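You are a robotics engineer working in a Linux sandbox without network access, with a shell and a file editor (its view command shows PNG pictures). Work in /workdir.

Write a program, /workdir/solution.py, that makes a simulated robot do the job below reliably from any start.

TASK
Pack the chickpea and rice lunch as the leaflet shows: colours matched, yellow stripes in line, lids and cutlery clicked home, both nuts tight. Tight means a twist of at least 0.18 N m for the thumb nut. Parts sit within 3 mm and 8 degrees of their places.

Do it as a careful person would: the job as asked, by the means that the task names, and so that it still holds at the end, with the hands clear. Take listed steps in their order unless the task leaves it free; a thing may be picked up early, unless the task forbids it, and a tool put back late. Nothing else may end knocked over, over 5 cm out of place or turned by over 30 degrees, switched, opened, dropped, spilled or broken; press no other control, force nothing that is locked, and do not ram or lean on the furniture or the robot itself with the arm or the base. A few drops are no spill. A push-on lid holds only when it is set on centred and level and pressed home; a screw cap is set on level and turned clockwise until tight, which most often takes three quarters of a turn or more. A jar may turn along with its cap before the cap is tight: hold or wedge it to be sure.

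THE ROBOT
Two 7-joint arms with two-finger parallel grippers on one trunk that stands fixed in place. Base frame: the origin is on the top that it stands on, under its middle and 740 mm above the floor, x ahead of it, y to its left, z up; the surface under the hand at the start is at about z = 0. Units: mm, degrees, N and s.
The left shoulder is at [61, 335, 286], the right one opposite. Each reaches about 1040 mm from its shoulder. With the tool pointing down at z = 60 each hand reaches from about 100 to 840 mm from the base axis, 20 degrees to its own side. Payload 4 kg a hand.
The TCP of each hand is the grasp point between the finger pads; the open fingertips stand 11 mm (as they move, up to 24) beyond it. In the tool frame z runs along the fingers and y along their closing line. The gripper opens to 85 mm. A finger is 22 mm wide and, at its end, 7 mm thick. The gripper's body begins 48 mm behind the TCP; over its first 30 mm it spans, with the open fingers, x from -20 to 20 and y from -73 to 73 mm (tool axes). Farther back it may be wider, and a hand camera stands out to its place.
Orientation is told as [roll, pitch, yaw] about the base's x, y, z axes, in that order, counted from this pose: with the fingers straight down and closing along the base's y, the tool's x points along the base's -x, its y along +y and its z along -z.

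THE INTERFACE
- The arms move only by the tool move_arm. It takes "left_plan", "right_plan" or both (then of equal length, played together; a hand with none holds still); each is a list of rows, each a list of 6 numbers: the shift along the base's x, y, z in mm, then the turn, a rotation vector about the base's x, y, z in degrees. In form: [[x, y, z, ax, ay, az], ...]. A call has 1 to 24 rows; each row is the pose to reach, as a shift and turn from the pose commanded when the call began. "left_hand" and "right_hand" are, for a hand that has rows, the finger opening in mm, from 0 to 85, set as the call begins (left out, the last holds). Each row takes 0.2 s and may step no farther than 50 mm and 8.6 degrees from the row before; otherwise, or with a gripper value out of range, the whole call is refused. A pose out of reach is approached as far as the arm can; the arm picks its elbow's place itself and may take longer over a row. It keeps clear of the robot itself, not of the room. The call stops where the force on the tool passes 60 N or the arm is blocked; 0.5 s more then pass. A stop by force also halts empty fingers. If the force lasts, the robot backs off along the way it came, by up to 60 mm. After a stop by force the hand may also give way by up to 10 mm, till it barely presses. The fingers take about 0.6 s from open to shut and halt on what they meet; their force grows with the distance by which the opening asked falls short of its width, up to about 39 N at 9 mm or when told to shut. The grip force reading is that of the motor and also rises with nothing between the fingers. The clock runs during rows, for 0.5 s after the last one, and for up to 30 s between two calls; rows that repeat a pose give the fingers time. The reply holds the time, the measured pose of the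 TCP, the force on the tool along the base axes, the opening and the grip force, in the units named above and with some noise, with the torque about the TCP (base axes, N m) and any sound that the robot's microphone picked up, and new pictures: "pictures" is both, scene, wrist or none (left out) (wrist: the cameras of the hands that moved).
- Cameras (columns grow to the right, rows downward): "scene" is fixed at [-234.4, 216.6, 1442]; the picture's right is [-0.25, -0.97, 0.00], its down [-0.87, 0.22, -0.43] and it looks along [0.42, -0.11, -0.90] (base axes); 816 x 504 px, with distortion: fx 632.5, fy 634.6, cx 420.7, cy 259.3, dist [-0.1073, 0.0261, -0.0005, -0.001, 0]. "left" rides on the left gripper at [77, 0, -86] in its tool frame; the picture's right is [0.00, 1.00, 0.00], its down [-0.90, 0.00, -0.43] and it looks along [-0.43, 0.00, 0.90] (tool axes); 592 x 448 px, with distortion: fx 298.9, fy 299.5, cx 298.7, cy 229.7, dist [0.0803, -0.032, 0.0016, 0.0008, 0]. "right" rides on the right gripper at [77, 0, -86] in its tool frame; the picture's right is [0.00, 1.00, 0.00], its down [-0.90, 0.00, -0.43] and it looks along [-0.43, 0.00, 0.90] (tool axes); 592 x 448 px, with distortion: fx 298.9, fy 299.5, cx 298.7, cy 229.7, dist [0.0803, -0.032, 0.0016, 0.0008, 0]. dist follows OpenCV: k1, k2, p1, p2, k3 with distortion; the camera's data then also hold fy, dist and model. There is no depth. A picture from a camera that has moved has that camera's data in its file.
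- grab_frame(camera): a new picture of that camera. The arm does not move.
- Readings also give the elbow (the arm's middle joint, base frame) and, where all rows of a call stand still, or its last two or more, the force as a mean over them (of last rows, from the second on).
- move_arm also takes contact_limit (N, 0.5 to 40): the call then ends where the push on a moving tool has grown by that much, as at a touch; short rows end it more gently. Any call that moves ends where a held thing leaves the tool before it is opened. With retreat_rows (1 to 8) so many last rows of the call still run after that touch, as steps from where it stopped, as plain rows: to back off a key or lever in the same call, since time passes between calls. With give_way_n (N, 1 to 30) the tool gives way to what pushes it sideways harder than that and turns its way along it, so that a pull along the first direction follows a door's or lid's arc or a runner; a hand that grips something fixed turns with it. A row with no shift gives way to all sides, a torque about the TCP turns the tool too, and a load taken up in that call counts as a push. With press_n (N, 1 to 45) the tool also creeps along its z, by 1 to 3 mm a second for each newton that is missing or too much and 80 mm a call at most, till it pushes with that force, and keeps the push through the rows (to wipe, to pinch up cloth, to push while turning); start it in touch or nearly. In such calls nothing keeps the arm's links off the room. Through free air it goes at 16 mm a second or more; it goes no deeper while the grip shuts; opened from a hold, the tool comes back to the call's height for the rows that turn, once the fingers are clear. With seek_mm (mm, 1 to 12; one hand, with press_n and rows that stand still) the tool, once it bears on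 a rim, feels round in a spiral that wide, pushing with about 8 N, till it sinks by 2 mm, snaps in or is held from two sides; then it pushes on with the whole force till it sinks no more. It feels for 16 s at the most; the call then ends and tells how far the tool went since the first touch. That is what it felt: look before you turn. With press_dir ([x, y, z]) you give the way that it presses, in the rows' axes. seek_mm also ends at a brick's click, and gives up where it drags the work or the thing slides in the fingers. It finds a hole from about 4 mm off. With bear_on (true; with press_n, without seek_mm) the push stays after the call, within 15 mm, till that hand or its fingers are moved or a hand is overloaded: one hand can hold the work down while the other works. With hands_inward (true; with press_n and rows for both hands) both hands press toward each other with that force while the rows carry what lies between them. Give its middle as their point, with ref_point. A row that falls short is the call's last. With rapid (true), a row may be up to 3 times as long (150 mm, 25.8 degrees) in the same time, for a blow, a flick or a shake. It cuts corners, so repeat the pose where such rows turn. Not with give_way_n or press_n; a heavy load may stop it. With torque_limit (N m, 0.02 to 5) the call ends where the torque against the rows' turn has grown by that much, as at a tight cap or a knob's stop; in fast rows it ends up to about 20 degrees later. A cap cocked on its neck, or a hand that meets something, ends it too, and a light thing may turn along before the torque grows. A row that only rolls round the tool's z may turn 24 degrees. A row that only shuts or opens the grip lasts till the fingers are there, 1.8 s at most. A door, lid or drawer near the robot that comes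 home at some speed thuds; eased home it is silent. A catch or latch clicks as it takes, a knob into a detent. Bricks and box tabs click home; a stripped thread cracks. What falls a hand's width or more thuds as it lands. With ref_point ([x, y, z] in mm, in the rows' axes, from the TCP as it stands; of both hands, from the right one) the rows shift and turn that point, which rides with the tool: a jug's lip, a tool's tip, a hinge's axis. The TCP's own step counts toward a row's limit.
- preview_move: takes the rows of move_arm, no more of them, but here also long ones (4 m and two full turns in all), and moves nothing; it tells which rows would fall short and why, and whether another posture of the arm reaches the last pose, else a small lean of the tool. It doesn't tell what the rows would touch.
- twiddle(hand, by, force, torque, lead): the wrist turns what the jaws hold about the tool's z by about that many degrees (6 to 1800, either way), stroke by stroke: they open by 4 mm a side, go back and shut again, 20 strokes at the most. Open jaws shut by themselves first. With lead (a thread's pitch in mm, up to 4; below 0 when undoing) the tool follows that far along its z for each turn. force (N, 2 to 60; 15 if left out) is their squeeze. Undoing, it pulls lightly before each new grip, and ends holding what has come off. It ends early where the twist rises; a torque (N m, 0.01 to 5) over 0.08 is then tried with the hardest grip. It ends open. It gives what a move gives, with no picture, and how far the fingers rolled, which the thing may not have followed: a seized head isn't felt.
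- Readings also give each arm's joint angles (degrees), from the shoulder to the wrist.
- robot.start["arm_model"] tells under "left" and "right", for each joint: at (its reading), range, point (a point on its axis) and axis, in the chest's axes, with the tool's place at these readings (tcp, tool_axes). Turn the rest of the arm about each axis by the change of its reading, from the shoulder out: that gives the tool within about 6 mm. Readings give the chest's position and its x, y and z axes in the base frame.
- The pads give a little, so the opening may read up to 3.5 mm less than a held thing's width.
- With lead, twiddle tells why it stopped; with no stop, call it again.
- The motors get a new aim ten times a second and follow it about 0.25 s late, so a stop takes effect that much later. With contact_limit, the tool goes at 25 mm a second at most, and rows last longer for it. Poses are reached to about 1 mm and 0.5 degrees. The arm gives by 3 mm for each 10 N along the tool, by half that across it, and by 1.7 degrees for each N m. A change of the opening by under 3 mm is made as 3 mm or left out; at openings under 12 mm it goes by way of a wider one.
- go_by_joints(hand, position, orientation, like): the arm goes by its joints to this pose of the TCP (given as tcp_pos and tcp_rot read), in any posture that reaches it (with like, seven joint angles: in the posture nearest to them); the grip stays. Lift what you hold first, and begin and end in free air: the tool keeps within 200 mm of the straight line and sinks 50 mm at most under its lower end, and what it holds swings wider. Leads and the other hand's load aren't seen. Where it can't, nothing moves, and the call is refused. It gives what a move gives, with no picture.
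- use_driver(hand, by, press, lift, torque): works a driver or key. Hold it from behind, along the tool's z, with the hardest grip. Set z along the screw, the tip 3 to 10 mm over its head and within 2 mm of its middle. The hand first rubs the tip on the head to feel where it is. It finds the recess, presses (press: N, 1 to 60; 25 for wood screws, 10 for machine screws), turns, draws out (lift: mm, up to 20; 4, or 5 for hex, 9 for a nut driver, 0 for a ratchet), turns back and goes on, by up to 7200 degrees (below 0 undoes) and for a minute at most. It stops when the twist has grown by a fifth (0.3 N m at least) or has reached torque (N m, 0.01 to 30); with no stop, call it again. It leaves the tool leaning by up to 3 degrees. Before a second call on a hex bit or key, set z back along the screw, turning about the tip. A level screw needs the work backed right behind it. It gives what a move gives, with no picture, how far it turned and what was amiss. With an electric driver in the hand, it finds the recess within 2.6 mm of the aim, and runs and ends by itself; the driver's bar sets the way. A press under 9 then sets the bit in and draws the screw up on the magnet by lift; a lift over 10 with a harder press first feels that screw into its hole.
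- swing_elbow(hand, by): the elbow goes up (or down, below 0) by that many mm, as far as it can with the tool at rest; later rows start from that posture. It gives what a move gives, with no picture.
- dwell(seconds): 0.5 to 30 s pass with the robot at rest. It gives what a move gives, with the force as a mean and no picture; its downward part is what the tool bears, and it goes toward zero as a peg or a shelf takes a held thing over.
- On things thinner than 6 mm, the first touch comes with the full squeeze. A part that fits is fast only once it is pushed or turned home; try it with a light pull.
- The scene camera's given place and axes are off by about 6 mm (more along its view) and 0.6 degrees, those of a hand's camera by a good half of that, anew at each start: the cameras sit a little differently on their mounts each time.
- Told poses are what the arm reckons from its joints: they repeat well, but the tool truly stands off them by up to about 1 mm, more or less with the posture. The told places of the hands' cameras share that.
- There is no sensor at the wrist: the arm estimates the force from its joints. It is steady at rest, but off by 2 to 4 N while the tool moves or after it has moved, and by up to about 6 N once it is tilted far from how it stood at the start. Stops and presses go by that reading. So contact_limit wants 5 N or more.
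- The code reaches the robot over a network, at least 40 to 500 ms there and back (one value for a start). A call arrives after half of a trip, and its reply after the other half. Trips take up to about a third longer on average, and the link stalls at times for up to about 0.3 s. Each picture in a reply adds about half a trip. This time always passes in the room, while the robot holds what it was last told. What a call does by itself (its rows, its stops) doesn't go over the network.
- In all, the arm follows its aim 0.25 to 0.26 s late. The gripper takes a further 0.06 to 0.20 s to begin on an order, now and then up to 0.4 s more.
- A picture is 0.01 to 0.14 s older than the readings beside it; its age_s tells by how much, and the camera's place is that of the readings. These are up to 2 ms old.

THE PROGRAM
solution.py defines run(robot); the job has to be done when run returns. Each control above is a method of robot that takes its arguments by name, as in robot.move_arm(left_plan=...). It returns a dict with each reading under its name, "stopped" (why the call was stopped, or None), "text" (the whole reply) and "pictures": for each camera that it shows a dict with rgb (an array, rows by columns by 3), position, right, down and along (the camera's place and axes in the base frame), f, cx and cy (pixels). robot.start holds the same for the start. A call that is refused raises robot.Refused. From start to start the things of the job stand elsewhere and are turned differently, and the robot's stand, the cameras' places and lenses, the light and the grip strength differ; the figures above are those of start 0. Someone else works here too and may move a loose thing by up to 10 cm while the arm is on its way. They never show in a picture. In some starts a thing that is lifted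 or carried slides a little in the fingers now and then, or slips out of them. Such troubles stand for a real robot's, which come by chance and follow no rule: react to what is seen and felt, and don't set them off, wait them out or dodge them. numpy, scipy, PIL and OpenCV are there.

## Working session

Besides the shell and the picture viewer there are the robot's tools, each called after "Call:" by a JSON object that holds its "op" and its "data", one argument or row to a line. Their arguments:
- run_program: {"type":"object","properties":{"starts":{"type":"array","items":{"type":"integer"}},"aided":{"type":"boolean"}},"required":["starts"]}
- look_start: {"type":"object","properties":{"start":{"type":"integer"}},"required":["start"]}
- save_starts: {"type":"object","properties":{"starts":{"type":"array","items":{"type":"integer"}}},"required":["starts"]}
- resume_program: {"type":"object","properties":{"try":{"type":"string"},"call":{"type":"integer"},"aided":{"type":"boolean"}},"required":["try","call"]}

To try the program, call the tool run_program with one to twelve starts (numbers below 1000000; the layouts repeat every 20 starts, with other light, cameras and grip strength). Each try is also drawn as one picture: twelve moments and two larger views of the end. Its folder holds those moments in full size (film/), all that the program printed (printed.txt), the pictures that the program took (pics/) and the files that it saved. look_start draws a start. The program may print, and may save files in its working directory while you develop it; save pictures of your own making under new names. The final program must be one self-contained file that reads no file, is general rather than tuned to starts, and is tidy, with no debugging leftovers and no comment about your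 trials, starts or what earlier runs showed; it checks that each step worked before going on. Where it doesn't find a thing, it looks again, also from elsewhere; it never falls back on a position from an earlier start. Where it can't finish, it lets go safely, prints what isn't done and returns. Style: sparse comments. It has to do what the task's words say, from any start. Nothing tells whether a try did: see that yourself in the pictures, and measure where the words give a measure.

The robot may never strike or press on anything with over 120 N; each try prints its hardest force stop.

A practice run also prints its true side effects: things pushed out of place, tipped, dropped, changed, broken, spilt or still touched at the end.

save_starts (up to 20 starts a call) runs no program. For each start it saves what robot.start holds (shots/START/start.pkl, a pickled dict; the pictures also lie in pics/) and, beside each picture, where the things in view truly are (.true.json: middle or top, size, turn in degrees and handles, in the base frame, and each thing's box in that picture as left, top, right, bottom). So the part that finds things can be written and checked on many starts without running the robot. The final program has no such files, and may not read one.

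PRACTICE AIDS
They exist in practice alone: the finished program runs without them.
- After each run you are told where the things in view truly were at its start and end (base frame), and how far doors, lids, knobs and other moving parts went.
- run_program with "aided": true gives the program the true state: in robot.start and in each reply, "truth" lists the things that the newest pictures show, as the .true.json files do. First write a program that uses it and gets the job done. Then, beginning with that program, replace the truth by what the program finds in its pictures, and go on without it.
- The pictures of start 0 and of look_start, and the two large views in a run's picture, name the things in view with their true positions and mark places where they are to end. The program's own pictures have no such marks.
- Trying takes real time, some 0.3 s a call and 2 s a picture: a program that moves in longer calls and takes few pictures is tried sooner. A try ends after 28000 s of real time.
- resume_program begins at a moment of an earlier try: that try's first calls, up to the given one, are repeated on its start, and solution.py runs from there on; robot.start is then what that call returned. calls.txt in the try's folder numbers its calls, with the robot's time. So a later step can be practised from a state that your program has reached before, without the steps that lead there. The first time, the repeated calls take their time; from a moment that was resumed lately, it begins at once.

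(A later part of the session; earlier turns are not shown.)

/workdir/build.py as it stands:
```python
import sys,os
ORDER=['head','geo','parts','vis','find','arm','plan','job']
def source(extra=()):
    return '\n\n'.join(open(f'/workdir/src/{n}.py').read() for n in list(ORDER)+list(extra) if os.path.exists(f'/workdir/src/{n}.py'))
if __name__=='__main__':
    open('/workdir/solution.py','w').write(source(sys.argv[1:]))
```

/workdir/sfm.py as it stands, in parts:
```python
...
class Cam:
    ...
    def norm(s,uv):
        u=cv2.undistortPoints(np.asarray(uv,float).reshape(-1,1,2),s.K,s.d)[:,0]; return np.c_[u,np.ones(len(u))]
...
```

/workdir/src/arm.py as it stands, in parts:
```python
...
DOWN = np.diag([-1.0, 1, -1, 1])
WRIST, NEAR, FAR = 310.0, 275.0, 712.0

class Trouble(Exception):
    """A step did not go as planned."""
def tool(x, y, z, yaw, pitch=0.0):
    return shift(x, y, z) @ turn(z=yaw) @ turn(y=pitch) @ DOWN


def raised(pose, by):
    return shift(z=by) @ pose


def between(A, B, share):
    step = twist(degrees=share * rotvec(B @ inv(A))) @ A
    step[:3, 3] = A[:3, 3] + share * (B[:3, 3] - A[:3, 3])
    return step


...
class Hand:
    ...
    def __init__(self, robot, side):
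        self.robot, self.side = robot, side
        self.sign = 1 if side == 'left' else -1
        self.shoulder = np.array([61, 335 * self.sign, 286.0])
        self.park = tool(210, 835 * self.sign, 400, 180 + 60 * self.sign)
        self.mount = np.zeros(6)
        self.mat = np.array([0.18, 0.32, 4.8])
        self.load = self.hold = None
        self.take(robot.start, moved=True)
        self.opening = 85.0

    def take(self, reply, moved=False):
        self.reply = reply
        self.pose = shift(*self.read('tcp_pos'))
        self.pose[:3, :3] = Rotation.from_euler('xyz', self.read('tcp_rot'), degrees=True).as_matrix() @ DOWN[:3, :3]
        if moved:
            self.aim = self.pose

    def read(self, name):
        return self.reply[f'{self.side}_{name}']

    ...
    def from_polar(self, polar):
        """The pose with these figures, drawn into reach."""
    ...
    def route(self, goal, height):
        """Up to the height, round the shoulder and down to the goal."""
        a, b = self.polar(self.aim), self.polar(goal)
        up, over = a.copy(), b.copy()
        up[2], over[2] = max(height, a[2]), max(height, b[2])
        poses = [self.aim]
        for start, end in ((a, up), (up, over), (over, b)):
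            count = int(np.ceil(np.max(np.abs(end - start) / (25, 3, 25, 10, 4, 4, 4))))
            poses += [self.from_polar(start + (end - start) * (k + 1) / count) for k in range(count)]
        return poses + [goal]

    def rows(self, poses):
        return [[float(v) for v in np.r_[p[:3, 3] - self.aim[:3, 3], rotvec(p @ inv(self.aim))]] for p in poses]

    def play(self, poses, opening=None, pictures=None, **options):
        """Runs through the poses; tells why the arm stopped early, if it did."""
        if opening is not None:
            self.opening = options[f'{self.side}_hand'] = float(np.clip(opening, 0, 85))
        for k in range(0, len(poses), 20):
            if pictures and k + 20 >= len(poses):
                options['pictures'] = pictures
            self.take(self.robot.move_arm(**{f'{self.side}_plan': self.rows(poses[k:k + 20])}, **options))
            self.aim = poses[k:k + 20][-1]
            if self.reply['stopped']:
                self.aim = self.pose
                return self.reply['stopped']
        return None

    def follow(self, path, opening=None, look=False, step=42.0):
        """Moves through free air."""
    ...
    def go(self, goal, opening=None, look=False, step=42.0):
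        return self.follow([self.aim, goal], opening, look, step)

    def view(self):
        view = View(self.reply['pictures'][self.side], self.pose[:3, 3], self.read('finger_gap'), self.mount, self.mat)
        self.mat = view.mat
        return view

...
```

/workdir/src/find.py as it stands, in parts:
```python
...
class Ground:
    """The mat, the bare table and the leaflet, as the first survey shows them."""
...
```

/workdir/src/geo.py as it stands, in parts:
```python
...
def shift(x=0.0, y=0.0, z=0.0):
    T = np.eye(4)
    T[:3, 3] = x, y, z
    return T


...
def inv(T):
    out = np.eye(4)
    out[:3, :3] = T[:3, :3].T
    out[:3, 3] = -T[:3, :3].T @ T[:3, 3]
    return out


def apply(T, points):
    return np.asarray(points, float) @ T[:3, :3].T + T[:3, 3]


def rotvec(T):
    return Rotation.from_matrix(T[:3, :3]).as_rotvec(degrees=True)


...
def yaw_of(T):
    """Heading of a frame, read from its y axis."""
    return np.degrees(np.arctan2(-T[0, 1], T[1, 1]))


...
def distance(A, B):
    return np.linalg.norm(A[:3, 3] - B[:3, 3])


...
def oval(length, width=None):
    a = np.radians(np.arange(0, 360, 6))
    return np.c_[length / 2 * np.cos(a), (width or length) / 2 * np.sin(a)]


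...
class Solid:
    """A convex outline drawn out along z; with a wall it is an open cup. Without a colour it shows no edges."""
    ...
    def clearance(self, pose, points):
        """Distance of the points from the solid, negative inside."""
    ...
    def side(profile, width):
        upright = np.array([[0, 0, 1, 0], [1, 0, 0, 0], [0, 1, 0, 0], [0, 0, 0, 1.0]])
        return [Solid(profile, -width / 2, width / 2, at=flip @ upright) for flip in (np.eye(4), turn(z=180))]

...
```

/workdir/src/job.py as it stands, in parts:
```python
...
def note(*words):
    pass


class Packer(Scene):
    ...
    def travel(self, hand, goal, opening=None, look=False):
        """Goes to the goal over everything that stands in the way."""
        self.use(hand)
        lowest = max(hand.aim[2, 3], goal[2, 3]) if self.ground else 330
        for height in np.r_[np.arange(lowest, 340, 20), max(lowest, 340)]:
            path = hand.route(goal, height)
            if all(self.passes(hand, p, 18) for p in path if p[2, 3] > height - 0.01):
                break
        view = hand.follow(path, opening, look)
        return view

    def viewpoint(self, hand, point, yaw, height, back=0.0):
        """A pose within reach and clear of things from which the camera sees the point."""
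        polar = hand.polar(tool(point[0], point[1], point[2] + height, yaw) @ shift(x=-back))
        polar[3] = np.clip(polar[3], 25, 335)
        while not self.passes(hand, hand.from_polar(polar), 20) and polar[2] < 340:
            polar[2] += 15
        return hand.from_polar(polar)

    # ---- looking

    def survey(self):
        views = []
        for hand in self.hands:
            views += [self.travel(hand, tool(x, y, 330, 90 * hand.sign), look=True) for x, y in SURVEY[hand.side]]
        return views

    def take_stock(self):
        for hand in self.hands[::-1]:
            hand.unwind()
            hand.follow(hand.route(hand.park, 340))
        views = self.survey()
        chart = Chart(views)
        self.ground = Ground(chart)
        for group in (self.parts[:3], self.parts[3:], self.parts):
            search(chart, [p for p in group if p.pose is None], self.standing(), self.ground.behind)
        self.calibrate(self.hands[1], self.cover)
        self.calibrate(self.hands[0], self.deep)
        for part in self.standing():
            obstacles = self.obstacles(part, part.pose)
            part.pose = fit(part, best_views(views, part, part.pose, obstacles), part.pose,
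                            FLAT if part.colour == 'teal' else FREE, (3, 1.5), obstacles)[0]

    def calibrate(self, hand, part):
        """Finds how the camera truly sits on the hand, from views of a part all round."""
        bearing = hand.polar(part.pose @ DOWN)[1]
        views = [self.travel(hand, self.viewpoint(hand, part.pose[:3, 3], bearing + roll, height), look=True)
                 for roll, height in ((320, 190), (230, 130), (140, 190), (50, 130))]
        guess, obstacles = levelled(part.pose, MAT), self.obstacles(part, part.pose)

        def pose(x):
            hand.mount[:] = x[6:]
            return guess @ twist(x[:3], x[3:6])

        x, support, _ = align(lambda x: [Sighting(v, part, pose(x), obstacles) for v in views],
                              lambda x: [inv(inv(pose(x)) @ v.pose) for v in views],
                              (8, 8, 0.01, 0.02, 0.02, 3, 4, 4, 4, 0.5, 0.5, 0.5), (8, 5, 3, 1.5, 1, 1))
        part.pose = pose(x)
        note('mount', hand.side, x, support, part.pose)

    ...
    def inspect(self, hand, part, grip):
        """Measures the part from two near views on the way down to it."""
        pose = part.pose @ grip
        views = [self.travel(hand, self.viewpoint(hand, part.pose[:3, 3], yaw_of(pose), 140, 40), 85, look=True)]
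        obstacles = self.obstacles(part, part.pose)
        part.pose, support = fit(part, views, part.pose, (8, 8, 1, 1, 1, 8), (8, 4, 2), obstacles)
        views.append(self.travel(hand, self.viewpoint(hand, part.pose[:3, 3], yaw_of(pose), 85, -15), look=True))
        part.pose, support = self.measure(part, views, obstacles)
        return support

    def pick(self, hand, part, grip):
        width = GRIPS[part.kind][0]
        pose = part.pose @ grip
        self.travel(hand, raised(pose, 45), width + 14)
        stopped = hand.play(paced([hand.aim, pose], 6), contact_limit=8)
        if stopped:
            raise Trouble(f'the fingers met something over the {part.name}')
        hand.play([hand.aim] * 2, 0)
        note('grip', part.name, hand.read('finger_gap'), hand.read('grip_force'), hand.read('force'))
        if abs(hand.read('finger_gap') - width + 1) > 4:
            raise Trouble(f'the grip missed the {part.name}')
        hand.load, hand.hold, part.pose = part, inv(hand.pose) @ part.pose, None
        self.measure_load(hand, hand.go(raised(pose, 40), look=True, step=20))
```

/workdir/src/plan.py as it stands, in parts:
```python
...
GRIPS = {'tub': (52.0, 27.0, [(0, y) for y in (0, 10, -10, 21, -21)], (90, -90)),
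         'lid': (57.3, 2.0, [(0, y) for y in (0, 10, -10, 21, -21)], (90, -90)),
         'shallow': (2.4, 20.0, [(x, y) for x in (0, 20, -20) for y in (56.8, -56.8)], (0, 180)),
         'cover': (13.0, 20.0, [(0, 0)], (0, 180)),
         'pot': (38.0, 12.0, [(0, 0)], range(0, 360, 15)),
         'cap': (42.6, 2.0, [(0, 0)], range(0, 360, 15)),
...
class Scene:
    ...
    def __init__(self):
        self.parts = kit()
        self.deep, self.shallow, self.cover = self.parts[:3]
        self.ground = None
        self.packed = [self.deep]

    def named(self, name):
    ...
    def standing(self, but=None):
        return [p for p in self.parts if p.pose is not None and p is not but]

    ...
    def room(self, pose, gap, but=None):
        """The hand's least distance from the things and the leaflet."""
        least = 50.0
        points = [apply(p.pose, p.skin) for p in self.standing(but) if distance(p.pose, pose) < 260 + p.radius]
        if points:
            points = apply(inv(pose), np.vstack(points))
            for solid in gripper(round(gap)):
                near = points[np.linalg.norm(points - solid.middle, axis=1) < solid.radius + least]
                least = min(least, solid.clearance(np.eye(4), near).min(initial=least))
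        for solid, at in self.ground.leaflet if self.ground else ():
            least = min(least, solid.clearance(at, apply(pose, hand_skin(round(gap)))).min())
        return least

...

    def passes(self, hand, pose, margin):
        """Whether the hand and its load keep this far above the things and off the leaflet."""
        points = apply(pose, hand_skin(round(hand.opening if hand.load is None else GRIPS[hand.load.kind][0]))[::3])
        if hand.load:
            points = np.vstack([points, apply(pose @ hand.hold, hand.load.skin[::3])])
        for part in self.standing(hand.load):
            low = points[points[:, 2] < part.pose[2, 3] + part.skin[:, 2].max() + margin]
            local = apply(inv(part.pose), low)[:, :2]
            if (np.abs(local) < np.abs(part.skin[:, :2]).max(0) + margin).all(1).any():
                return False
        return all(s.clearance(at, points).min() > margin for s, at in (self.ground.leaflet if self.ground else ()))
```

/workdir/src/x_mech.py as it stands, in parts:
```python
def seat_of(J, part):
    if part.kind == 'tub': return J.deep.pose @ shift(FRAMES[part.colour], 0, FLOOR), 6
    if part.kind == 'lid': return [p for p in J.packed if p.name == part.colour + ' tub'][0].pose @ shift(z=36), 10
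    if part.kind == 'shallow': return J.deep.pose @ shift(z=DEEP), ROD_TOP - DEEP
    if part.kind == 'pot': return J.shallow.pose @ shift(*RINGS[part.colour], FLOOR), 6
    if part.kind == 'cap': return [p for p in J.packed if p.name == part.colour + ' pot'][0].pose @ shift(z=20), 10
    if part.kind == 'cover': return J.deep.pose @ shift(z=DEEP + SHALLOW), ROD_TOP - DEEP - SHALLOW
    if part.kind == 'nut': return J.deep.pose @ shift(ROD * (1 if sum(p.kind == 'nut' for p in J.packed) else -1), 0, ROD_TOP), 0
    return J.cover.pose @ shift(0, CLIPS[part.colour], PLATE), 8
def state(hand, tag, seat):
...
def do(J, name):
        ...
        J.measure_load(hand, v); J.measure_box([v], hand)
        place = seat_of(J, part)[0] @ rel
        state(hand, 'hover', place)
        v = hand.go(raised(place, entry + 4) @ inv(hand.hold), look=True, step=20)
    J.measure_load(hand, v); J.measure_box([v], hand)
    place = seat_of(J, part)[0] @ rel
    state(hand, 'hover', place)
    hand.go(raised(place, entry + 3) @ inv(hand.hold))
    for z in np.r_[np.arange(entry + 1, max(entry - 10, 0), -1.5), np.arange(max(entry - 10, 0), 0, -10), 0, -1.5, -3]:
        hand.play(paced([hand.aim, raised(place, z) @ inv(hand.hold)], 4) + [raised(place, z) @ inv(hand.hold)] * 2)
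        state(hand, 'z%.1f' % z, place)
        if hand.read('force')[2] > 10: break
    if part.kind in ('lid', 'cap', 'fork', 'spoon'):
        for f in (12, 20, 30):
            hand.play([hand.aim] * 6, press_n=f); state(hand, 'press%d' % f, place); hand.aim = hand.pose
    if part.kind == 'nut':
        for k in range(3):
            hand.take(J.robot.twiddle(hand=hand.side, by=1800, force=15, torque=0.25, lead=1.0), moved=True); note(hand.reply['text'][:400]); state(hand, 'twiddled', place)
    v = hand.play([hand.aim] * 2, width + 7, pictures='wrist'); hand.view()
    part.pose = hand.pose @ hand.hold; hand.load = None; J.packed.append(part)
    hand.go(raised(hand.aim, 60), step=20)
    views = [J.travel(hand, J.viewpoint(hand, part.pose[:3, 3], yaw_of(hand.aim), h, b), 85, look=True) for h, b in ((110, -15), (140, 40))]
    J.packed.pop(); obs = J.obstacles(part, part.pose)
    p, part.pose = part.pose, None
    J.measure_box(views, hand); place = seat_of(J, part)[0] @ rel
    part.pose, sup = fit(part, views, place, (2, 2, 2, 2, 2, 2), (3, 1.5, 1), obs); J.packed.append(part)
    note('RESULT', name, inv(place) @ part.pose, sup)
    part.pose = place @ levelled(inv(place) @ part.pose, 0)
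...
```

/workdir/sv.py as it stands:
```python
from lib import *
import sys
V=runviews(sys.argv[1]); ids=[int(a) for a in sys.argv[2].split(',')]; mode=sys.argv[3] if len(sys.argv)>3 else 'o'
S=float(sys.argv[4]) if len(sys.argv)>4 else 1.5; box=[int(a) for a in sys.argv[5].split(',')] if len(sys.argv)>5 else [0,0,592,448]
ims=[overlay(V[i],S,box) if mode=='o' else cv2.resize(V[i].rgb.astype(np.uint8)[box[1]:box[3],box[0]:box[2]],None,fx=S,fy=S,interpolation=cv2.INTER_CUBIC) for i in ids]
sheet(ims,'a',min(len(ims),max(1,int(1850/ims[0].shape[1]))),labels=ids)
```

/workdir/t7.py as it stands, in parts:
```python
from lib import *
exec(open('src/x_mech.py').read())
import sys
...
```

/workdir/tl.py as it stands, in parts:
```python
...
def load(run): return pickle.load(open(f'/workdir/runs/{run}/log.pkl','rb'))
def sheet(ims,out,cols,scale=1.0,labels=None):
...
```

```bash
cd /workdir; python3 - <<'EOF'
s=open('src/arm.py').read()
s=s.replace("WRIST, NEAR, FAR = 310.0, 275.0, 712.0","WRIST, NEAR, FAR = 310.0, 260.0, 712.0")
s=s.replace("tool(210, 835 * self.sign, 400, 180 + 60 * self.sign)","tool(90, 820 * self.sign, 400, 180 + 80 * self.sign)")
s=s.replace('''        poses = [self.aim]
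        for start, end in ((a, up), (up, over), (over, b)):
            count = int(np.ceil(np.max(np.abs(end - start) / (25, 3, 25, 10, 4, 4, 4))))
            poses += [self.from_polar(start + (end - start) * (k + 1) / count) for k in range(count)]
        return poses + [goal]
''','''        legs = []
        for start, end in ((a, up), (up, over), (over, b)):
            count = int(np.ceil(np.max(np.abs(end - start) / (25, 3, 25, 10, 4, 4, 4))))
            legs.append([self.from_polar(start + (end - start) * (k + 1) / count) for k in range(count)])
        return [self.aim, *legs[0], *legs[1], *legs[2], goal], legs[0][-1:] + legs[1]

    def reaches(self, path):
        picks = np.unique(np.linspace(1, len(path) - 1, 24).round().astype(int))
        return 'short' not in self.robot.preview_move(**{f'{self.side}_plan': self.rows([path[k] for k in picks])})['text']

    def raise_elbow(self):
        """Swings the elbow back up if it has strayed to a side."""
        line = apply(self.pose, (0, 0, -WRIST)) - self.shoulder
        line /= np.linalg.norm(line)
        out = self.read('elbow') - self.shoulder
        out -= (out @ line) * line
        sag = np.linalg.norm(out) * np.hypot(*line[:2]) - out[2]
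        if sag > 0.12 * np.linalg.norm(out):
            self.take(self.robot.swing_elbow(hand=self.side, by=float(max(sag, 10))))
''')
open('src/arm.py','w').write(s)
s=open('src/plan.py').read()
s=s.replace('''        self.ground = None
''','''        self.ground = None
        self.fixtures = [(Solid(oval(104), 0, 345), shift(60, y)) for y in (-332, 332)]
''')
s=s.replace("for solid, at in self.ground.leaflet if self.ground else ():","for solid, at in self.fixtures:")
s=s.replace("for s, at in (self.ground.leaflet if self.ground else ()))","for s, at in self.fixtures)").replace("s.clearance(at, points).min() > margin","s.clearance(at, points).min() > 10")
s=s.replace('''    def passes(self, hand, pose, margin):''','''    def passes(self, hand, pose, margin=18.0):''')
s=s.replace("hand.opening if hand.load is None else GRIPS[hand.load.kind][0]","GRIPS[hand.load.kind][0] if hand.load else 85")
s=s.replace('''        for part in self.standing(hand.load):
            low''','''        if points[:, 2].min() < 62:
            return False
        for part in self.standing(hand.load):
            low''')
open('src/plan.py','w').write(s)
s=open('src/job.py').read()
a=s.index("        lowest = max(hand.aim"); b=s.index("    # ---- looking")
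s=s[:a]+'''        hand.raise_elbow()
        lowest = min(hand.aim[2, 3], goal[2, 3]) if self.ground else 330
        for height in np.r_[np.arange(lowest, 350, 20), 350]:
            path, crossing = hand.route(goal, height)
            if all(self.passes(hand, p) for p in crossing):
                break
        else:
            path = hand.route(goal, max(lowest, 190))[0]
            note('no clear way')
        if not hand.reaches(path):
            raise Trouble(f'the {hand.side} arm cannot get there')
        return hand.follow(path, opening, look)

    def viewpoint(self, hand, pose, up, back=0.0):
        """The nearest pose above the given one that is within reach and clear of things."""
        polar = hand.polar(raised(pose, up) @ shift(x=-back))
        polar[3] = np.clip(polar[3], 20, 340)
        changes = sorted(((out, rise) for out in (0, -30, 30, -60, 60, -90) for rise in range(0, 200, 15)),
                         key=lambda c: 1.5 * abs(c[0]) + c[1])
        for out, rise in changes:
            pose = hand.from_polar(polar + (out, 0, rise, 0, 0, 0, 0))
            if self.passes(hand, pose):
                return pose
        raise Trouble('there is no room to look from')

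'''+s[b:]
s=s.replace("hand.follow(hand.route(hand.park, 340))","hand.follow(hand.route(hand.park, 340)[0])")
s=s.replace("        self.ground = Ground(chart)\n","        self.ground = Ground(chart)\n        self.fixtures += self.ground.leaflet\n")
s=s.replace("self.viewpoint(hand, part.pose[:3, 3], bearing + roll, height)","self.viewpoint(hand, tool(*part.pose[:3, 3], bearing + roll), height)")
s=s.replace("self.viewpoint(hand, part.pose[:3, 3], yaw_of(pose), 140, 40)","self.viewpoint(hand, pose, 110, 45)")
s=s.replace("self.viewpoint(hand, part.pose[:3, 3], yaw_of(pose), 85, -15)","self.viewpoint(hand, part.pose @ grip, 60, -10)")
s=s.replace('''        self.travel(hand, raised(pose, 45), width + 14)
''','''        self.travel(hand, raised(pose, 60), width + 14)
        hand.go(raised(pose, 25))
''')
open('src/job.py','w').write(s)
s=open('src/x_mech.py').read()
s=s.replace("J.viewpoint(hand, part.pose[:3, 3], yaw_of(hand.aim), h, b)","J.viewpoint(hand, tool(*part.pose[:3, 3], yaw_of(hand.aim)), h, b)")
open('src/x_mech.py','w').write(s)
import cv2,numpy as np
from tl import sheet
sheet([cv2.imread(f'shots/{s}/pics/000_scene.png')[...,::-1] for s in range(20)],'a',5,0.45)
EOF
python3 build.py x_log x_mech
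```

```text
(no output)
```

View /workdir/v/a.png

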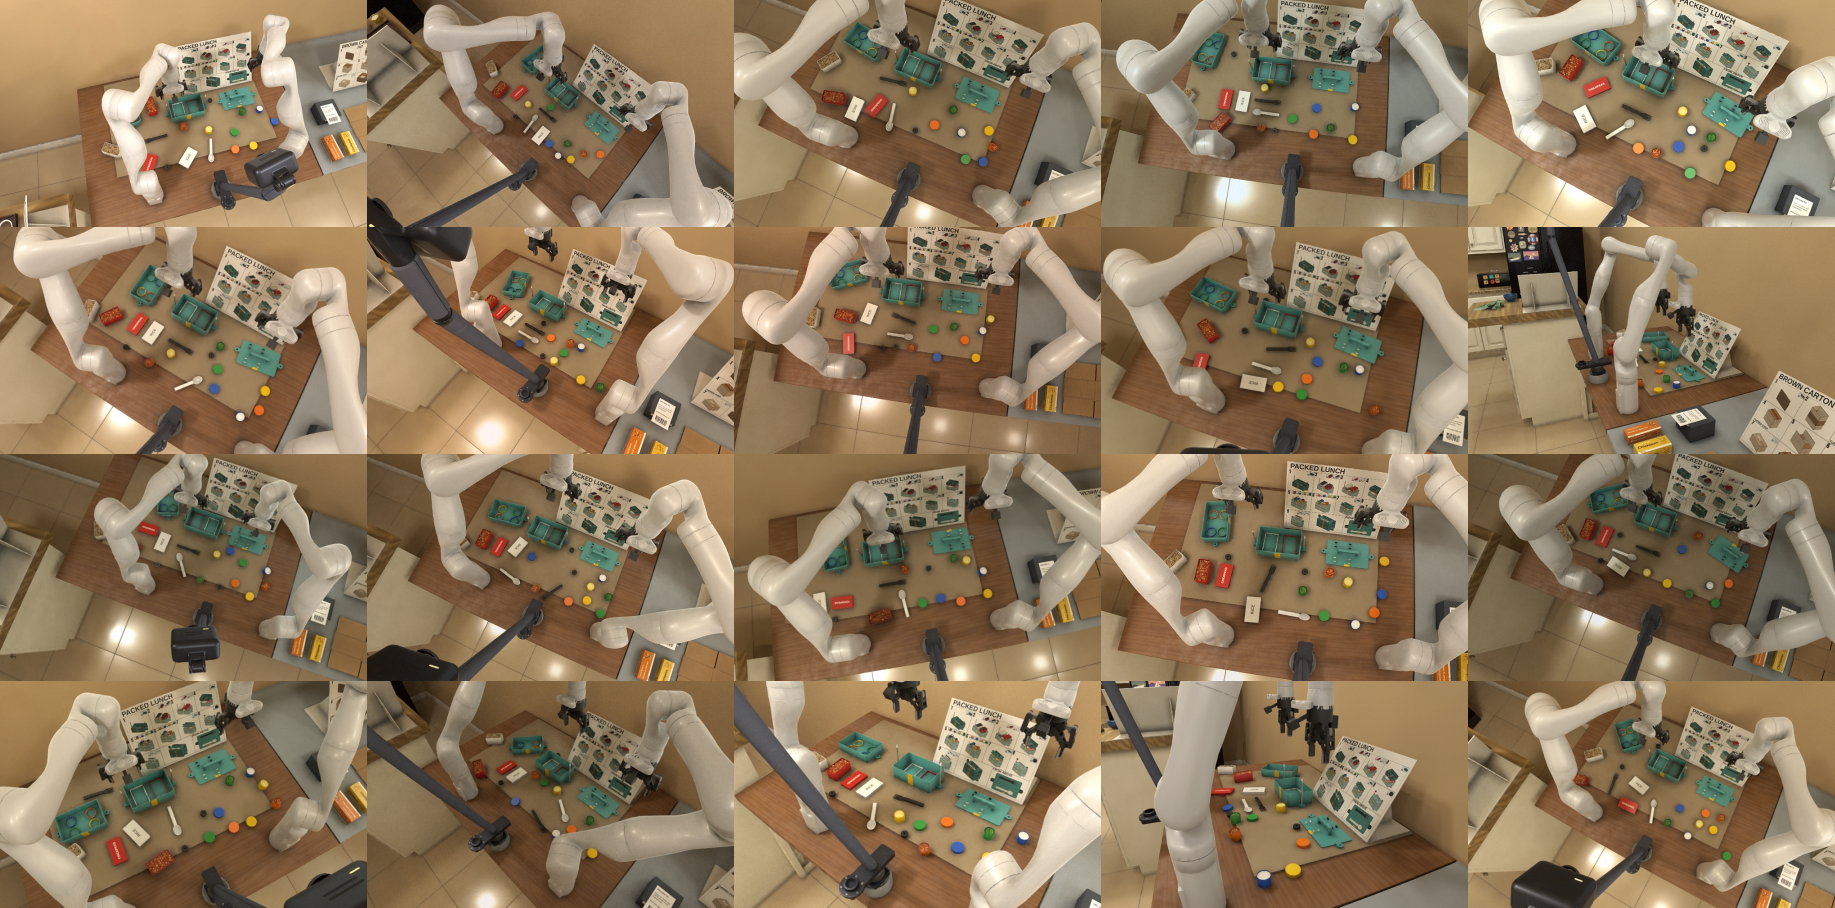

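```bash
cd /workdir; python3 -c "
import json
print([[round(v) for v in json.load(open(f'shots/{s}/pics/000_scene.json'))['position']] for s in range(20)])"
```

```text
[[-234, 217, 1442], [113, -122, 1065], [114, -10, 1108], [-8, 14, 1158], [110, -71, 1125], [68, -52, 1105], [-229, -249, 978], [65, -9, 1177], [-84, -54, 1142], [-253, -1380, 714], [-114, 37, 1462], [8, -125, 1079], [78, 29, 1192], [0, 39, 1092], [61, -10, 1173], [-65, 122, 1113], [-121, -474, 881], [-255, -380, 819], [93, -788, 471], [-6, -96, 1165]]
```

Call:
{"op": "run_program", "data": {
  "starts": [4]
}}

```text
start 4: the program ran to its end; ended at 131 s after 53 calls; force stops 0; side effects: none; picture: runs/009_start4/film.png
truly, at the start (base frame, mm): deep lunch tier middle [464.0, 151.0, 70.0], turned -89.0 degrees; rice tub middle [300.0, 574.0, 29.0], turned 36.0 degrees; chickpea tub middle [351.0, 459.0, 29.0], turned 86.0 degrees; shallow lunch tier middle [497.0, 420.0, 28.0], turned -101.0 degrees; cilantro pot middle [344.0, -186.0, 21.0], turned 10.0 degrees; lemon pot middle [389.0, -39.0, 21.0], turned -71.0 degrees; yogurt pot middle [335.0, -103.0, 21.0], turned 116.0 degrees; chili pot middle [192.0, -18.0, 21.0], turned -4.0 degrees; lunch box cover middle [466.0, -212.0, 24.0], turned -97.0 degrees; rice tub lid middle [187.0, 306.0, 12.0], turned -35.0 degrees; chickpea tub lid middle [327.0, 327.0, 12.0], turned -129.0 degrees; green pot cap middle [182.0, -171.0, 11.0], turned -45.0 degrees; yellow pot cap middle [276.0, -302.0, 10.0], turned 75.0 degrees; blue pot cap middle [254.0, -86.0, 12.0], turned -89.0 degrees; orange pot cap middle [180.0, 54.0, 11.0], turned 70.0 degrees; lunch spoon middle [213.0, 155.0, 12.0], turned -31.0 degrees
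truly, at the end (base frame, mm): deep lunch tier middle [464.0, 151.0, 70.0], turned -89.0 degrees; rice tub middle [300.0, 574.0, 29.0], turned 36.0 degrees; chickpea tub middle [351.0, 459.0, 29.0], turned 86.0 degrees; shallow lunch tier middle [497.0, 420.0, 28.0], turned -101.0 degrees; cilantro pot middle [344.0, -186.0, 21.0], turned 10.0 degrees; lemon pot middle [389.0, -39.0, 21.0], turned -71.0 degrees; yogurt pot middle [335.0, -103.0, 21.0], turned 116.0 degrees; chili pot middle [192.0, -18.0, 21.0], turned -4.0 degrees; lunch box cover middle [466.0, -212.0, 24.0], turned -97.0 degrees; rice tub lid middle [187.0, 306.0, 12.0], turned -35.0 degrees; chickpea tub lid middle [327.0, 327.0, 12.0], turned -129.0 degrees; green pot cap middle [182.0, -171.0, 11.0], turned -45.0 degrees; yellow pot cap middle [276.0, -302.0, 10.0], turned 75.0 degrees; blue pot cap middle [254.0, -86.0, 12.0], turned -89.0 degrees; orange pot cap middle [180.0, 54.0, 11.0], turned 70.0 degrees; lunch spoon middle [213.0, 155.0, 12.0], turned -31.0 degrees
```

```bash
cd /workdir; d=$(ls -d runs/* | tail -1); sed -n '/== white lid/,$p' $d/log.txt | grep -vE "^  view|^box|^load|measure" | cut -c1-150 | sed 's/ M \[.*gap/ gap/; s/ aim.*//' | head -130
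```

```text
(no output)
```

```bash
cd /workdir; d=$(ls -d runs/* | tail -1); tail -22 $d/log.txt | cut -c1-170; grep -E "^[0-9]+ (prev|swing)" $d/replies.txt | cut -c1-260 | tail -12;  tail -3 $d/replies.txt | cut -c1-400
```

```text
  view 12 call 39 right [462.8 -210.0 136.3 y67.3 t0.1] (-0.00 -0.14 0.22) [48, 32, 46, 107, -29, 53, -101]
mount right (2.17 3.96 0.00 -0.00 -0.00 0.04 1.82 0.97 4.31 0.04 0.33 0.03) 0.72 [466.5 -212.5 6.0 y-97.0 t0.0]
  view 13 call 45 left [467.9 155.5 196.1 y-64.2 t0.1] (-0.21 1.07 -0.07) [33, 25, 15, 97, -7, 59, -132]
  view 14 call 47 left [468.4 154.1 166.5 y-153.9 t0.1] (0.29 -0.33 0.33) [17, 27, -8, 99, 5, 54, -54]
  view 15 call 49 left [468.2 154.2 196.5 y116.3 t0.0] (0.09 -0.23 0.33) [2, 28, -31, 96, 16, 61, 26]
  view 16 call 51 left [467.5 154.3 166.2 y26.1 t0.2] (-0.61 -0.13 0.03) [-10, 38, -54, 98, 34, 62, 100]
mount left (3.83 -4.46 0.00 0.00 -0.00 -0.20 2.34 -1.87 5.61 0.64 0.25 -0.04) 0.77 [463.7 150.5 6.0 y-89.0 t0.0]
===== white tub 2.12 left [0.0 21.0 47.8 y-90.0 t0.0]
Traceback (most recent call last):
  File "solution.py", line 1234, in run
    do(J, name)
    ~~^^^^^^^^^
  File "solution.py", line 1194, in do
    J.inspect(hand, part, grip)
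    ~~~~~~~~~^^^^^^^^^^^^^^^^^^
  File "solution.py", line 1117, in inspect
    views = [self.travel(hand, self.viewpoint(hand, pose, 110, 45), 85, look=True)]
             ~~~~~~~~~~~^^^^^^^^^^^^^^^^^^^^^^^^^^^^^^^^^^^^^^^^^^^^^^^^^^^^^^^^^^
  File "solution.py", line 978, in travel
    raise Trouble(f'the {hand.side} arm cannot get there')
<run_path>.Trouble: the left arm cannot get there

30 preview_move {} => every row is in reach
32 preview_move {} => every row is in reach
34 preview_move {} => every row is in reach
36 preview_move {} => every row is in reach
38 preview_move {} => every row is in reach
40 preview_move {} => every row is in reach
43 preview_move {} => every row is in reach
46 preview_move {} => every row is in reach
48 preview_move {} => every row is in reach
50 preview_move {} => every row is in reach
52 swing_elbow {'hand': 'left', 'by': 38.92517132922521} => t: 131.1
53 preview_move {} => left hand would fall short: row 15, 16, 17, 18, 19, 20, 21, 22, 23 (row 15: joint 6, 7 at its end (1 is at the shoulder); short by 6.0 mm and 91.0 degrees; another posture of the arm reaches the last pose)
chest position: [-0.1, 0.2, 285.9]
chest axes: [[1.0, 0.0, 0.0], [0.0, 1.0, 0.0], [0.0, 0.0, 1.0]]
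53 preview_move {} => left hand would fall short: row 15, 16, 17, 18, 19, 20, 21, 22, 23 (row 15: joint 6, 7 at its end (1 is at the shoulder); short by 6.0 mm and 91.0 degrees; another posture of the arm reaches the last pose)
```

```bash
cd /workdir; python3 - <<'EOF'
s=open('src/arm.py').read()
s=s.replace('''        return [[float(v) for v in np.r_[p[:3, 3] - self.aim[:3, 3], rotvec(p @ inv(self.aim))]] for p in poses]
''','''        rows, last = [], np.zeros(3)
        for pose in poses:
            spin = rotvec(pose @ inv(self.aim))
            last = min((spin, spin * (1 - 360 / (np.linalg.norm(spin) + 1e-9)) if spin.any() else spin),
                       key=lambda s: np.linalg.norm(s - last))
            rows.append([float(v) for v in np.r_[pose[:3, 3] - self.aim[:3, 3], last]])
        return rows
''')
s=s.replace('''        self.park = tool(90, 820 * self.sign, 400, 180 + 80 * self.sign)
''','''        parks = [tool(x, y * self.sign, 380, 180 + 60 * self.sign) for x, y in ((90, 790), (420, 640))]
        eye = robot.start['pictures']['scene']['position']
        self.park = parks[int(np.linalg.norm(raised(parks[0], 150)[:3, 3] - eye) < 330)]
''')
open('src/arm.py','w').write(s)
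EOF
python3 build.py x_log x_mech
```

```text
(no output)
```

Call:
{"op": "run_program", "data": {
  "starts": [4]
}}

```text
start 4: the program ran to its end; ended at 292 s after 151 calls; force stops 0; side effects: none; picture: runs/010_start4/film.png
truly, at the start (base frame, mm): deep lunch tier middle [464.0, 151.0, 70.0], turned -89.0 degrees; rice tub middle [300.0, 574.0, 29.0], turned 36.0 degrees; chickpea tub middle [351.0, 459.0, 29.0], turned 86.0 degrees; shallow lunch tier middle [497.0, 420.0, 28.0], turned -101.0 degrees; cilantro pot middle [344.0, -186.0, 21.0], turned 10.0 degrees; lemon pot middle [389.0, -39.0, 21.0], turned -71.0 degrees; yogurt pot middle [335.0, -103.0, 21.0], turned 116.0 degrees; chili pot middle [192.0, -18.0, 21.0], turned -4.0 degrees; lunch box cover middle [466.0, -212.0, 24.0], turned -97.0 degrees; rice tub lid middle [187.0, 306.0, 12.0], turned -35.0 degrees; chickpea tub lid middle [327.0, 327.0, 12.0], turned -129.0 degrees; green pot cap middle [182.0, -171.0, 11.0], turned -45.0 degrees; yellow pot cap middle [276.0, -302.0, 10.0], turned 75.0 degrees; blue pot cap middle [254.0, -86.0, 12.0], turned -89.0 degrees; orange pot cap middle [180.0, 54.0, 11.0], turned 70.0 degrees; lunch spoon middle [213.0, 155.0, 12.0], turned -31.0 degrees
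truly, at the end (base frame, mm): deep lunch tier middle [464.0, 151.0, 70.0], turned -89.0 degrees; rice tub middle [463.0, 192.0, 33.0], turned -90.0 degrees; chickpea tub middle [465.0, 109.0, 33.0], turned 91.0 degrees; shallow lunch tier middle [497.0, 420.0, 28.0], turned -101.0 degrees; cilantro pot middle [344.0, -186.0, 21.0], turned 10.0 degrees; lemon pot middle [389.0, -39.0, 21.0], turned -71.0 degrees; yogurt pot middle [335.0, -103.0, 21.0], turned 116.0 degrees; chili pot middle [192.0, -18.0, 21.0], turned -4.0 degrees; lunch box cover middle [466.0, -212.0, 24.0], turned -97.0 degrees; rice tub lid middle [463.0, 192.0, 54.0], turned 90.0 degrees; chickpea tub lid middle [327.0, 327.0, 12.0], turned -129.0 degrees; green pot cap middle [182.0, -171.0, 11.0], turned -45.0 degrees; blue pot cap middle [254.0, -86.0, 12.0], turned -89.0 degrees; orange pot cap middle [180.0, 54.0, 11.0], turned 70.0 degrees; lunch spoon middle [213.0, 155.0, 12.0], turned -31.0 degrees; lunch fork middle [306.0, 129.0, 12.0], turned -89.0 degrees
```

```bash
cd /workdir; d=$(ls -d runs/* | tail -1); sed -n '/== white lid/,$p' $d/log.txt | grep -vE "^  view|^box|^load|measure" | cut -c1-150 | sed 's/ M \[.*gap/ gap/; s/ aim.*//' | head -100; tail -n 3 $d/log.txt; grep "would fall" $d/replies.txt | cut -c1-300
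```

```text
===== white lid 3.11 right [0.0 -21.0 22.4 y90.0 t0.0]
grip white lid 57.30 44.40 [-1.4, 1.4, 0.5]
    hover [0.5 -1.9 18.1 y-0.2 t0.1] F [-0.9, 2.6, -0.5] gap 57.30
    hover [0.4 1.5 14.0 y-0.1 t0.2] F [-0.3, 2.6, -0.5] gap 57.30
    hover [-0.0 0.2 13.9 y-0.1 t0.4] F [-0.1, 2.4, -1.3] gap 57.30
    z11.0 [-0.0 0.2 11.8 y-0.1 t0.4] F [0.1, 2.1, -1.3] gap 57.30
    z9.5 [0.7 0.9 9.5 y-0.1 t0.3] F [0.4, 1.8, -1.4] gap 57.30
    z8.0 [0.8 0.8 8.2 y-0.1 t0.3] F [0.7, 1.7, -1.3] gap 57.30
    z6.5 [0.3 0.3 6.4 y-0.1 t0.3] F [0.2, 2.4, -1.5] gap 57.30
    z5.0 [0.2 0.4 5.2 y-0.1 t0.2] F [0.5, 2.5, -1.2] gap 57.30
    z3.5 [0.4 0.2 4.1 y-0.1 t0.3] F [0.4, 2.4, -0.9] gap 57.30
    z2.0 [0.3 0.5 3.0 y-0.1 t0.3] F [0.3, 2.0, 1.1] gap 57.30
    z0.5 [0.1 0.5 2.9 y-0.1 t0.3] F [-0.1, 1.5, 2.8] gap 57.30
    z0.0 [-0.0 0.5 2.9 y-0.1 t0.3] F [-0.1, 1.8, 2.7] gap 57.30
    z-1.5 [-0.2 0.7 2.6 y-0.1 t0.4] F [-1.0, 0.8, 5.4] gap 57.30
    z-3.0 [-0.3 0.7 2.6 y-0.1 t0.4] F [-1.7, 1.2, 6.8] gap 57.30
  call 147 move_arm None ['heard: snap']
    press12 [-0.3 0.4 1.4 y-0.2 t0.8] F [-3.5, -0.4, 12.0] gap 57.30
    press20 [-0.5 0.5 1.4 y-0.2 t0.8] F [-5.4, -3.4, 19.2] gap 57.30
    press30 [-0.8 0.8 1.3 y-0.2 t0.7] F [-8.1, -7.2, 29.3] gap 57.30
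Traceback (most recent call last):
  File "solution.py", line 1242, in run
    do(J, name)
    ~~^^^^^^^^^
  File "solution.py", line 1229, in do
    hand.go(raised(hand.aim, 60), step=20)
    ~~~~~~~^^^^^^^^^^^^^^^^^^^^^^^^^^^^^^^
  File "solution.py", line 845, in go
    return self.follow([self.aim, goal], opening, look, step)
           ~~~~~~~~~~~^^^^^^^^^^^^^^^^^^^^^^^^^^^^^^^^^^^^^^^
  File "solution.py", line 841, in follow
    raise Trouble(f'the {self.side} arm did not get through ({stopped or "it fell short"})')
<run_path>.Trouble: the right arm did not get through (it fell short)

    raise Trouble(f'the {self.side} arm did not get through ({stopped or "it fell short"})')
<run_path>.Trouble: the right arm did not get through (it fell short)
```

```bash
cd /workdir; d=$(ls -d runs/* | tail -1); sed -n '/^146 /,$p' $d/replies.txt | grep -vE "^left|chest|elbow|angles|allow" | cut -c1-250 | paste -sd' ' | sed 's/right_//g; s/ 1[45][0-9] move/\n&/g'; grep -B1 -A16 "heard" $d/replies.txt | grep -vE "^left|^right_|chest"| head
```

```text
146 move_arm {} => t: 283.1 tcp_pos: [443.7, 192.2, 70.1] tcp_rot: [-0.4, -0.9, 0.6] force: [-1.7, 1.2, 6.8] mean force: [-1.63, 1.23, 6.84] moment: [-0.2, -0.07, 0.07] finger_gap: 57.3 grip_force: 44.6
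 147 move_arm {'press_n': 12} => t: 284.9 tcp_pos: [443.3, 192.3, 68.8] tcp_rot: [-0.8, -1.1, 0.5] force: [-3.5, -0.4, 12.0] mean force: [-3.02, -0.49, 10.48] moment: [-0.62, -0.18, -0.13] finger_gap: 57.3 grip_force: 44.5 heard: snap
 148 move_arm {'press_n': 20} => t: 286.7 tcp_pos: [443.4, 192.5, 68.8] tcp_rot: [-0.8, -1.1, 0.5] force: [-5.4, -3.4, 19.2] mean force: [-5.29, -2.97, 18.44] moment: [-0.65, -0.13, -0.15] finger_gap: 57.3 grip_force: 44.8
 149 move_arm {'press_n': 30} => t: 288.5 tcp_pos: [443.7, 192.8, 68.7] tcp_rot: [-0.7, -1.1, 0.5] force: [-8.1, -7.2, 29.3] mean force: [-7.91, -6.83, 28.17] moment: [-0.74, -0.03, -0.15] finger_gap: 57.3 grip_force: 44.4
 150 move_arm {'hand': 64.3, 'pictures': 'wrist'} => t: 290.6 tcp_pos: [442.9, 192.4, 68.8] tcp_rot: [-1.1, -1.2, 0.4] force: [0.9, 2.5, -2.0] mean force: [0.97, 2.57, -1.87] moment: [-0.18, 0.0, -0.12] finger_gap: 64.3 grip_force: 0.2
 151 move_arm {} => t: 292.4 tcp_pos: [443.4, 191.4, 108.2] tcp_rot: [-0.1, -0.8, 0.8] force: [-0.3, 1.1, -2.4] moment: [-0.2, 0.12, 0.08] finger_gap: 64.3 grip_force: 0.0
heard: snap
148 move_arm {'press_n': 20} => t: 286.7
```

```bash
cd /workdir; cat > solution.py <<'EOF'
def run(robot):
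    def m(tag,rows,**k):
        r=robot.move_arm(right_plan=rows,**k); print(tag,r['t'],r['right_tcp_pos'],r['right_tcp_rot'],r['right_force'],r['right_finger_gap'],r['stopped']); return r
    Z=[0]*6
    m('still',[Z]*3); m('open',[Z]*3,right_hand=64); m('still',[Z]*5)
    for k in range(3): m('up5',[[0,0,5,0,0,0]]*2)
    m('up30',[[0,0,30,0,0,0]]*2); m('still',[Z]*5)
    m('shut',[Z]*3,right_hand=0)
    r=m('touch',[[0,0,-2*k,0,0,0] for k in range(1,24)],contact_limit=6); print(r['text'][-330:])
    m('still',[Z]*3); m('up2',[[0,0,2,0,0,0]]*2); m('up2',[[0,0,2,0,0,0]]*2);
    m('press',[Z]*8,press_n=25); m('still',[Z]*3); m('up10',[[0,0,10,0,0,0]]*2); m('up10',[[0,0,10,0,0,0]]*2)
EOF
```

```text
(no output)
```

Call:
{"op": "resume_program", "data": {
  "try": "010_start4",
  "call": 149
}}

```text
start 4: the program ran to its end; ended at 313 s after 17 calls; force stops 0; side effects: none; picture: runs/011_start4/film.png
truly, at the start (base frame, mm): deep lunch tier middle [464.0, 151.0, 70.0], turned -89.0 degrees; rice tub middle [300.0, 574.0, 29.0], turned 36.0 degrees; chickpea tub middle [351.0, 459.0, 29.0], turned 86.0 degrees; shallow lunch tier middle [497.0, 420.0, 28.0], turned -101.0 degrees; cilantro pot middle [344.0, -186.0, 21.0], turned 10.0 degrees; lemon pot middle [389.0, -39.0, 21.0], turned -71.0 degrees; yogurt pot middle [335.0, -103.0, 21.0], turned 116.0 degrees; chili pot middle [192.0, -18.0, 21.0], turned -4.0 degrees; lunch box cover middle [466.0, -212.0, 24.0], turned -97.0 degrees; rice tub lid middle [187.0, 306.0, 12.0], turned -35.0 degrees; chickpea tub lid middle [327.0, 327.0, 12.0], turned -129.0 degrees; green pot cap middle [182.0, -171.0, 11.0], turned -45.0 degrees; yellow pot cap middle [276.0, -302.0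, 10.0], turned 75.0 degrees; blue pot cap middle [254.0, -86.0, 12.0], turned -89.0 degrees; orange pot cap middle [180.0, 54.0, 11.0], turned 70.0 degrees; lunch spoon middle [213.0, 155.0, 12.0], turned -31.0 degrees
truly, at the end (base frame, mm): deep lunch tier middle [464.0, 151.0, 70.0], turned -89.0 degrees; rice tub middle [464.0, 193.0, 33.0], turned -90.0 degrees; chickpea tub middle [465.0, 109.0, 33.0], turned 91.0 degrees; shallow lunch tier middle [497.0, 420.0, 28.0], turned -101.0 degrees; cilantro pot middle [344.0, -186.0, 21.0], turned 10.0 degrees; lemon pot middle [389.0, -39.0, 21.0], turned -71.0 degrees; yogurt pot middle [335.0, -103.0, 21.0], turned 116.0 degrees; chili pot middle [192.0, -18.0, 21.0], turned -4.0 degrees; lunch box cover middle [466.0, -212.0, 24.0], turned -97.0 degrees; rice tub lid middle [464.0, 193.0, 54.0], turned 90.0 degrees; chickpea tub lid middle [327.0, 327.0, 12.0], turned -129.0 degrees; green pot cap middle [182.0, -171.0, 11.0], turned -45.0 degrees; blue pot cap middle [254.0, -86.0, 12.0], turned -89.0 degrees; orange pot cap middle [180.0, 54.0, 11.0], turned 70.0 degrees; lunch spoon middle [213.0, 155.0, 12.0], turned -31.0 degrees; lunch fork middle [306.0, 129.0, 12.0], turned -89.0 degrees
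still 289.7 [443.7, 193.1, 69.0] [-0.7, -1.1, 0.4] [-7.9, -6.6, 29.1] 57.3 None
open 292.0 [442.9, 192.6, 69.0] [-1.1, -1.2, 0.3] [1.2, 2.6, -2.1] 64.3 None
still 293.6 [442.9, 192.6, 68.9] [-1.1, -1.2, 0.3] [1.1, 2.5, -2.1] 64.3 None
up5 294.6 [443.2, 191.4, 52.2] [-0.2, -0.7, 0.8] [1.1, 2.6, -2.0] 64.3 None
up5 295.6 [443.3, 191.4, 57.7] [-0.2, -0.8, 0.8] [1.3, 2.3, -0.9] 64.3 None
up5 296.6 [444.1, 191.7, 62.3] [-0.2, -0.8, 0.8] [1.2, 2.8, -0.2] 64.3 None
up30 298.4 [443.0, 191.6, 92.0] [-0.2, -0.7, 0.8] [-1.3, 1.8, 0.8] 64.3 None
still 300.0 [443.1, 191.6, 92.2] [-0.2, -0.8, 0.8] [-1.4, 2.0, 0.9] 64.3 None
shut 301.8 [443.1, 191.7, 92.2] [-0.2, -0.8, 0.8] [-1.3, 1.9, 0.8] 0.0 None
touch 304.0 [443.5, 191.9, 84.2] [-0.2, -0.7, 0.8] [-0.7, 0.7, 1.4] 0.0 stopped in row 8 (right hand): the force on the tool changed by as much as was asked; the commanded pose now lies on the row's line, as far along as the tool got
03.0]
right joints allow a turn about the tool's z of: [330.0, -70.0]
chest position: [-0.1, 0.2, 285.9]
chest axes: [[1.0, 0.0, 0.0], [0.0, 1.0, 0.0], [0.0, 0.0, 1.0]]
stopped in row 8 (right hand): the force on the tool changed by as much as was asked; the commanded pose now lies on the row's line, as far along as the tool got
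still 305.2 [443.5, 191.9, 84.2] [-0.2, -0.7, 0.8] [-0.7, 0.5, 0.9] 0.0 None
up2 306.3 [443.2, 192.1, 86.4] [-0.2, -0.8, 0.8] [-0.3, 1.2, -1.5] 0.0 None
up2 307.3 [443.3, 192.0, 88.6] [-0.2, -0.8, 0.8] [0.1, 0.7, -1.9] 0.0 None
press 309.5 [443.7, 192.6, 83.8] [0.1, -0.7, 0.8] [-6.1, -6.2, 25.3] 0.0 None
still 310.8 [444.0, 192.9, 83.8] [0.1, -0.8, 0.8] [-5.7, -5.7, 25.1] 0.0 None
up10 311.8 [444.1, 193.0, 84.0] [0.1, -0.8, 0.8] [-1.7, -0.2, 11.0] 0.0 None
up10 312.8 [443.7, 191.4, 85.9] [-0.2, -0.7, 0.8] [0.7, 2.3, -0.9] 0.0 None
```

```bash
cd /workdir
python3 - <<'EOF'
s=open('src/arm.py').read()
s=s.replace('''            self.take(self.robot.move_arm(**{f'{self.side}_plan': self.rows(poses[k:k + 20])}, **options))
            self.aim = poses[k:k + 20][-1]
            if self.reply['stopped']:
                self.aim = self.pose
                return self.reply['stopped']
''','''            line = [self.aim] + poses[k:k + 20]
            self.take(self.robot.move_arm(**{f'{self.side}_plan': self.rows(line[1:])}, **options))
            self.aim = line[-1]
            if self.reply['stopped']:
                line = [between(A, B, share) for A, B in zip(line, line[1:]) for share in np.linspace(0, 1, 21)]
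                self.aim = min(line, key=lambda p: distance(p, self.pose))
                return self.reply['stopped']
''')
s=s.replace('''    def view(self):''','''    def feel(self, goal, limit, step=2.0):
        """Goes straight towards the goal until the push grows by the limit; tells whether it did."""
        count = int(np.ceil(distance(self.aim, goal) / step + 0.01))
        return bool(self.play([between(self.aim, goal, (k + 1) / count) for k in range(count)], contact_limit=limit))

    def view(self):''')
open('src/arm.py','w').write(s)
s=open('src/x_mech.py').read()
s=s.replace("shift(z=36), 10","shift(z=38), 8").replace("shift(z=20), 10","shift(z=22), 8")
a=s.index("    for z in np.r_"); b=s.index("    if part.kind == 'nut':\n        for k")
s=s[:a]+'''    t = hand.feel(raised(place, max(entry - 8, -10)) @ inv(hand.hold), 6, 1); state(hand, 'feel %d' % t, place)
    if not t:
        t = hand.feel(raised(place, -10) @ inv(hand.hold), 6, 3); state(hand, 'feel %d' % t, place)
    if part.kind in ('lid', 'cap', 'fork', 'spoon'):
        for f in (10, 16, 24, 32):
            t = hand.feel(raised(hand.aim, -38), f, 2); state(hand, 'press%d %d' % (f, t), place)
            if 'heard' in hand.reply['text']: break
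'''+s[b:]
s=s.replace("hand.take(J.robot.twiddle(hand=hand.side, by=1800, force=15, torque=0.25, lead=1.0), moved=True); note(hand.reply['text'][:400])","hand.take(J.robot.twiddle(hand=hand.side, by=1800, force=15, torque=0.25, lead=1.0), moved=True); note([l for l in hand.reply['text'].split(chr(10)) if not l.startswith(('left_', 'right_', 'chest'))])")
open('src/x_mech.py','w').write(s)
EOF
python3 build.py x_log x_mech
cat > lg.sh <<'EOF'
d=${2:-$(ls -d runs/* | tail -1)}; sed -n "/$1/,\$p" $d/log.txt | grep -vE "^  view|^box|^load|measure|the force on the tool changed.*\[\]" | sed 's/ M \[.*gap/ gap/; s/ aim.*//; s/stopped in row.*got//' | cut -c1-260; grep "would fall" $d/replies.txt | cut -c1-300
EOF
```

```text
(no output)
```

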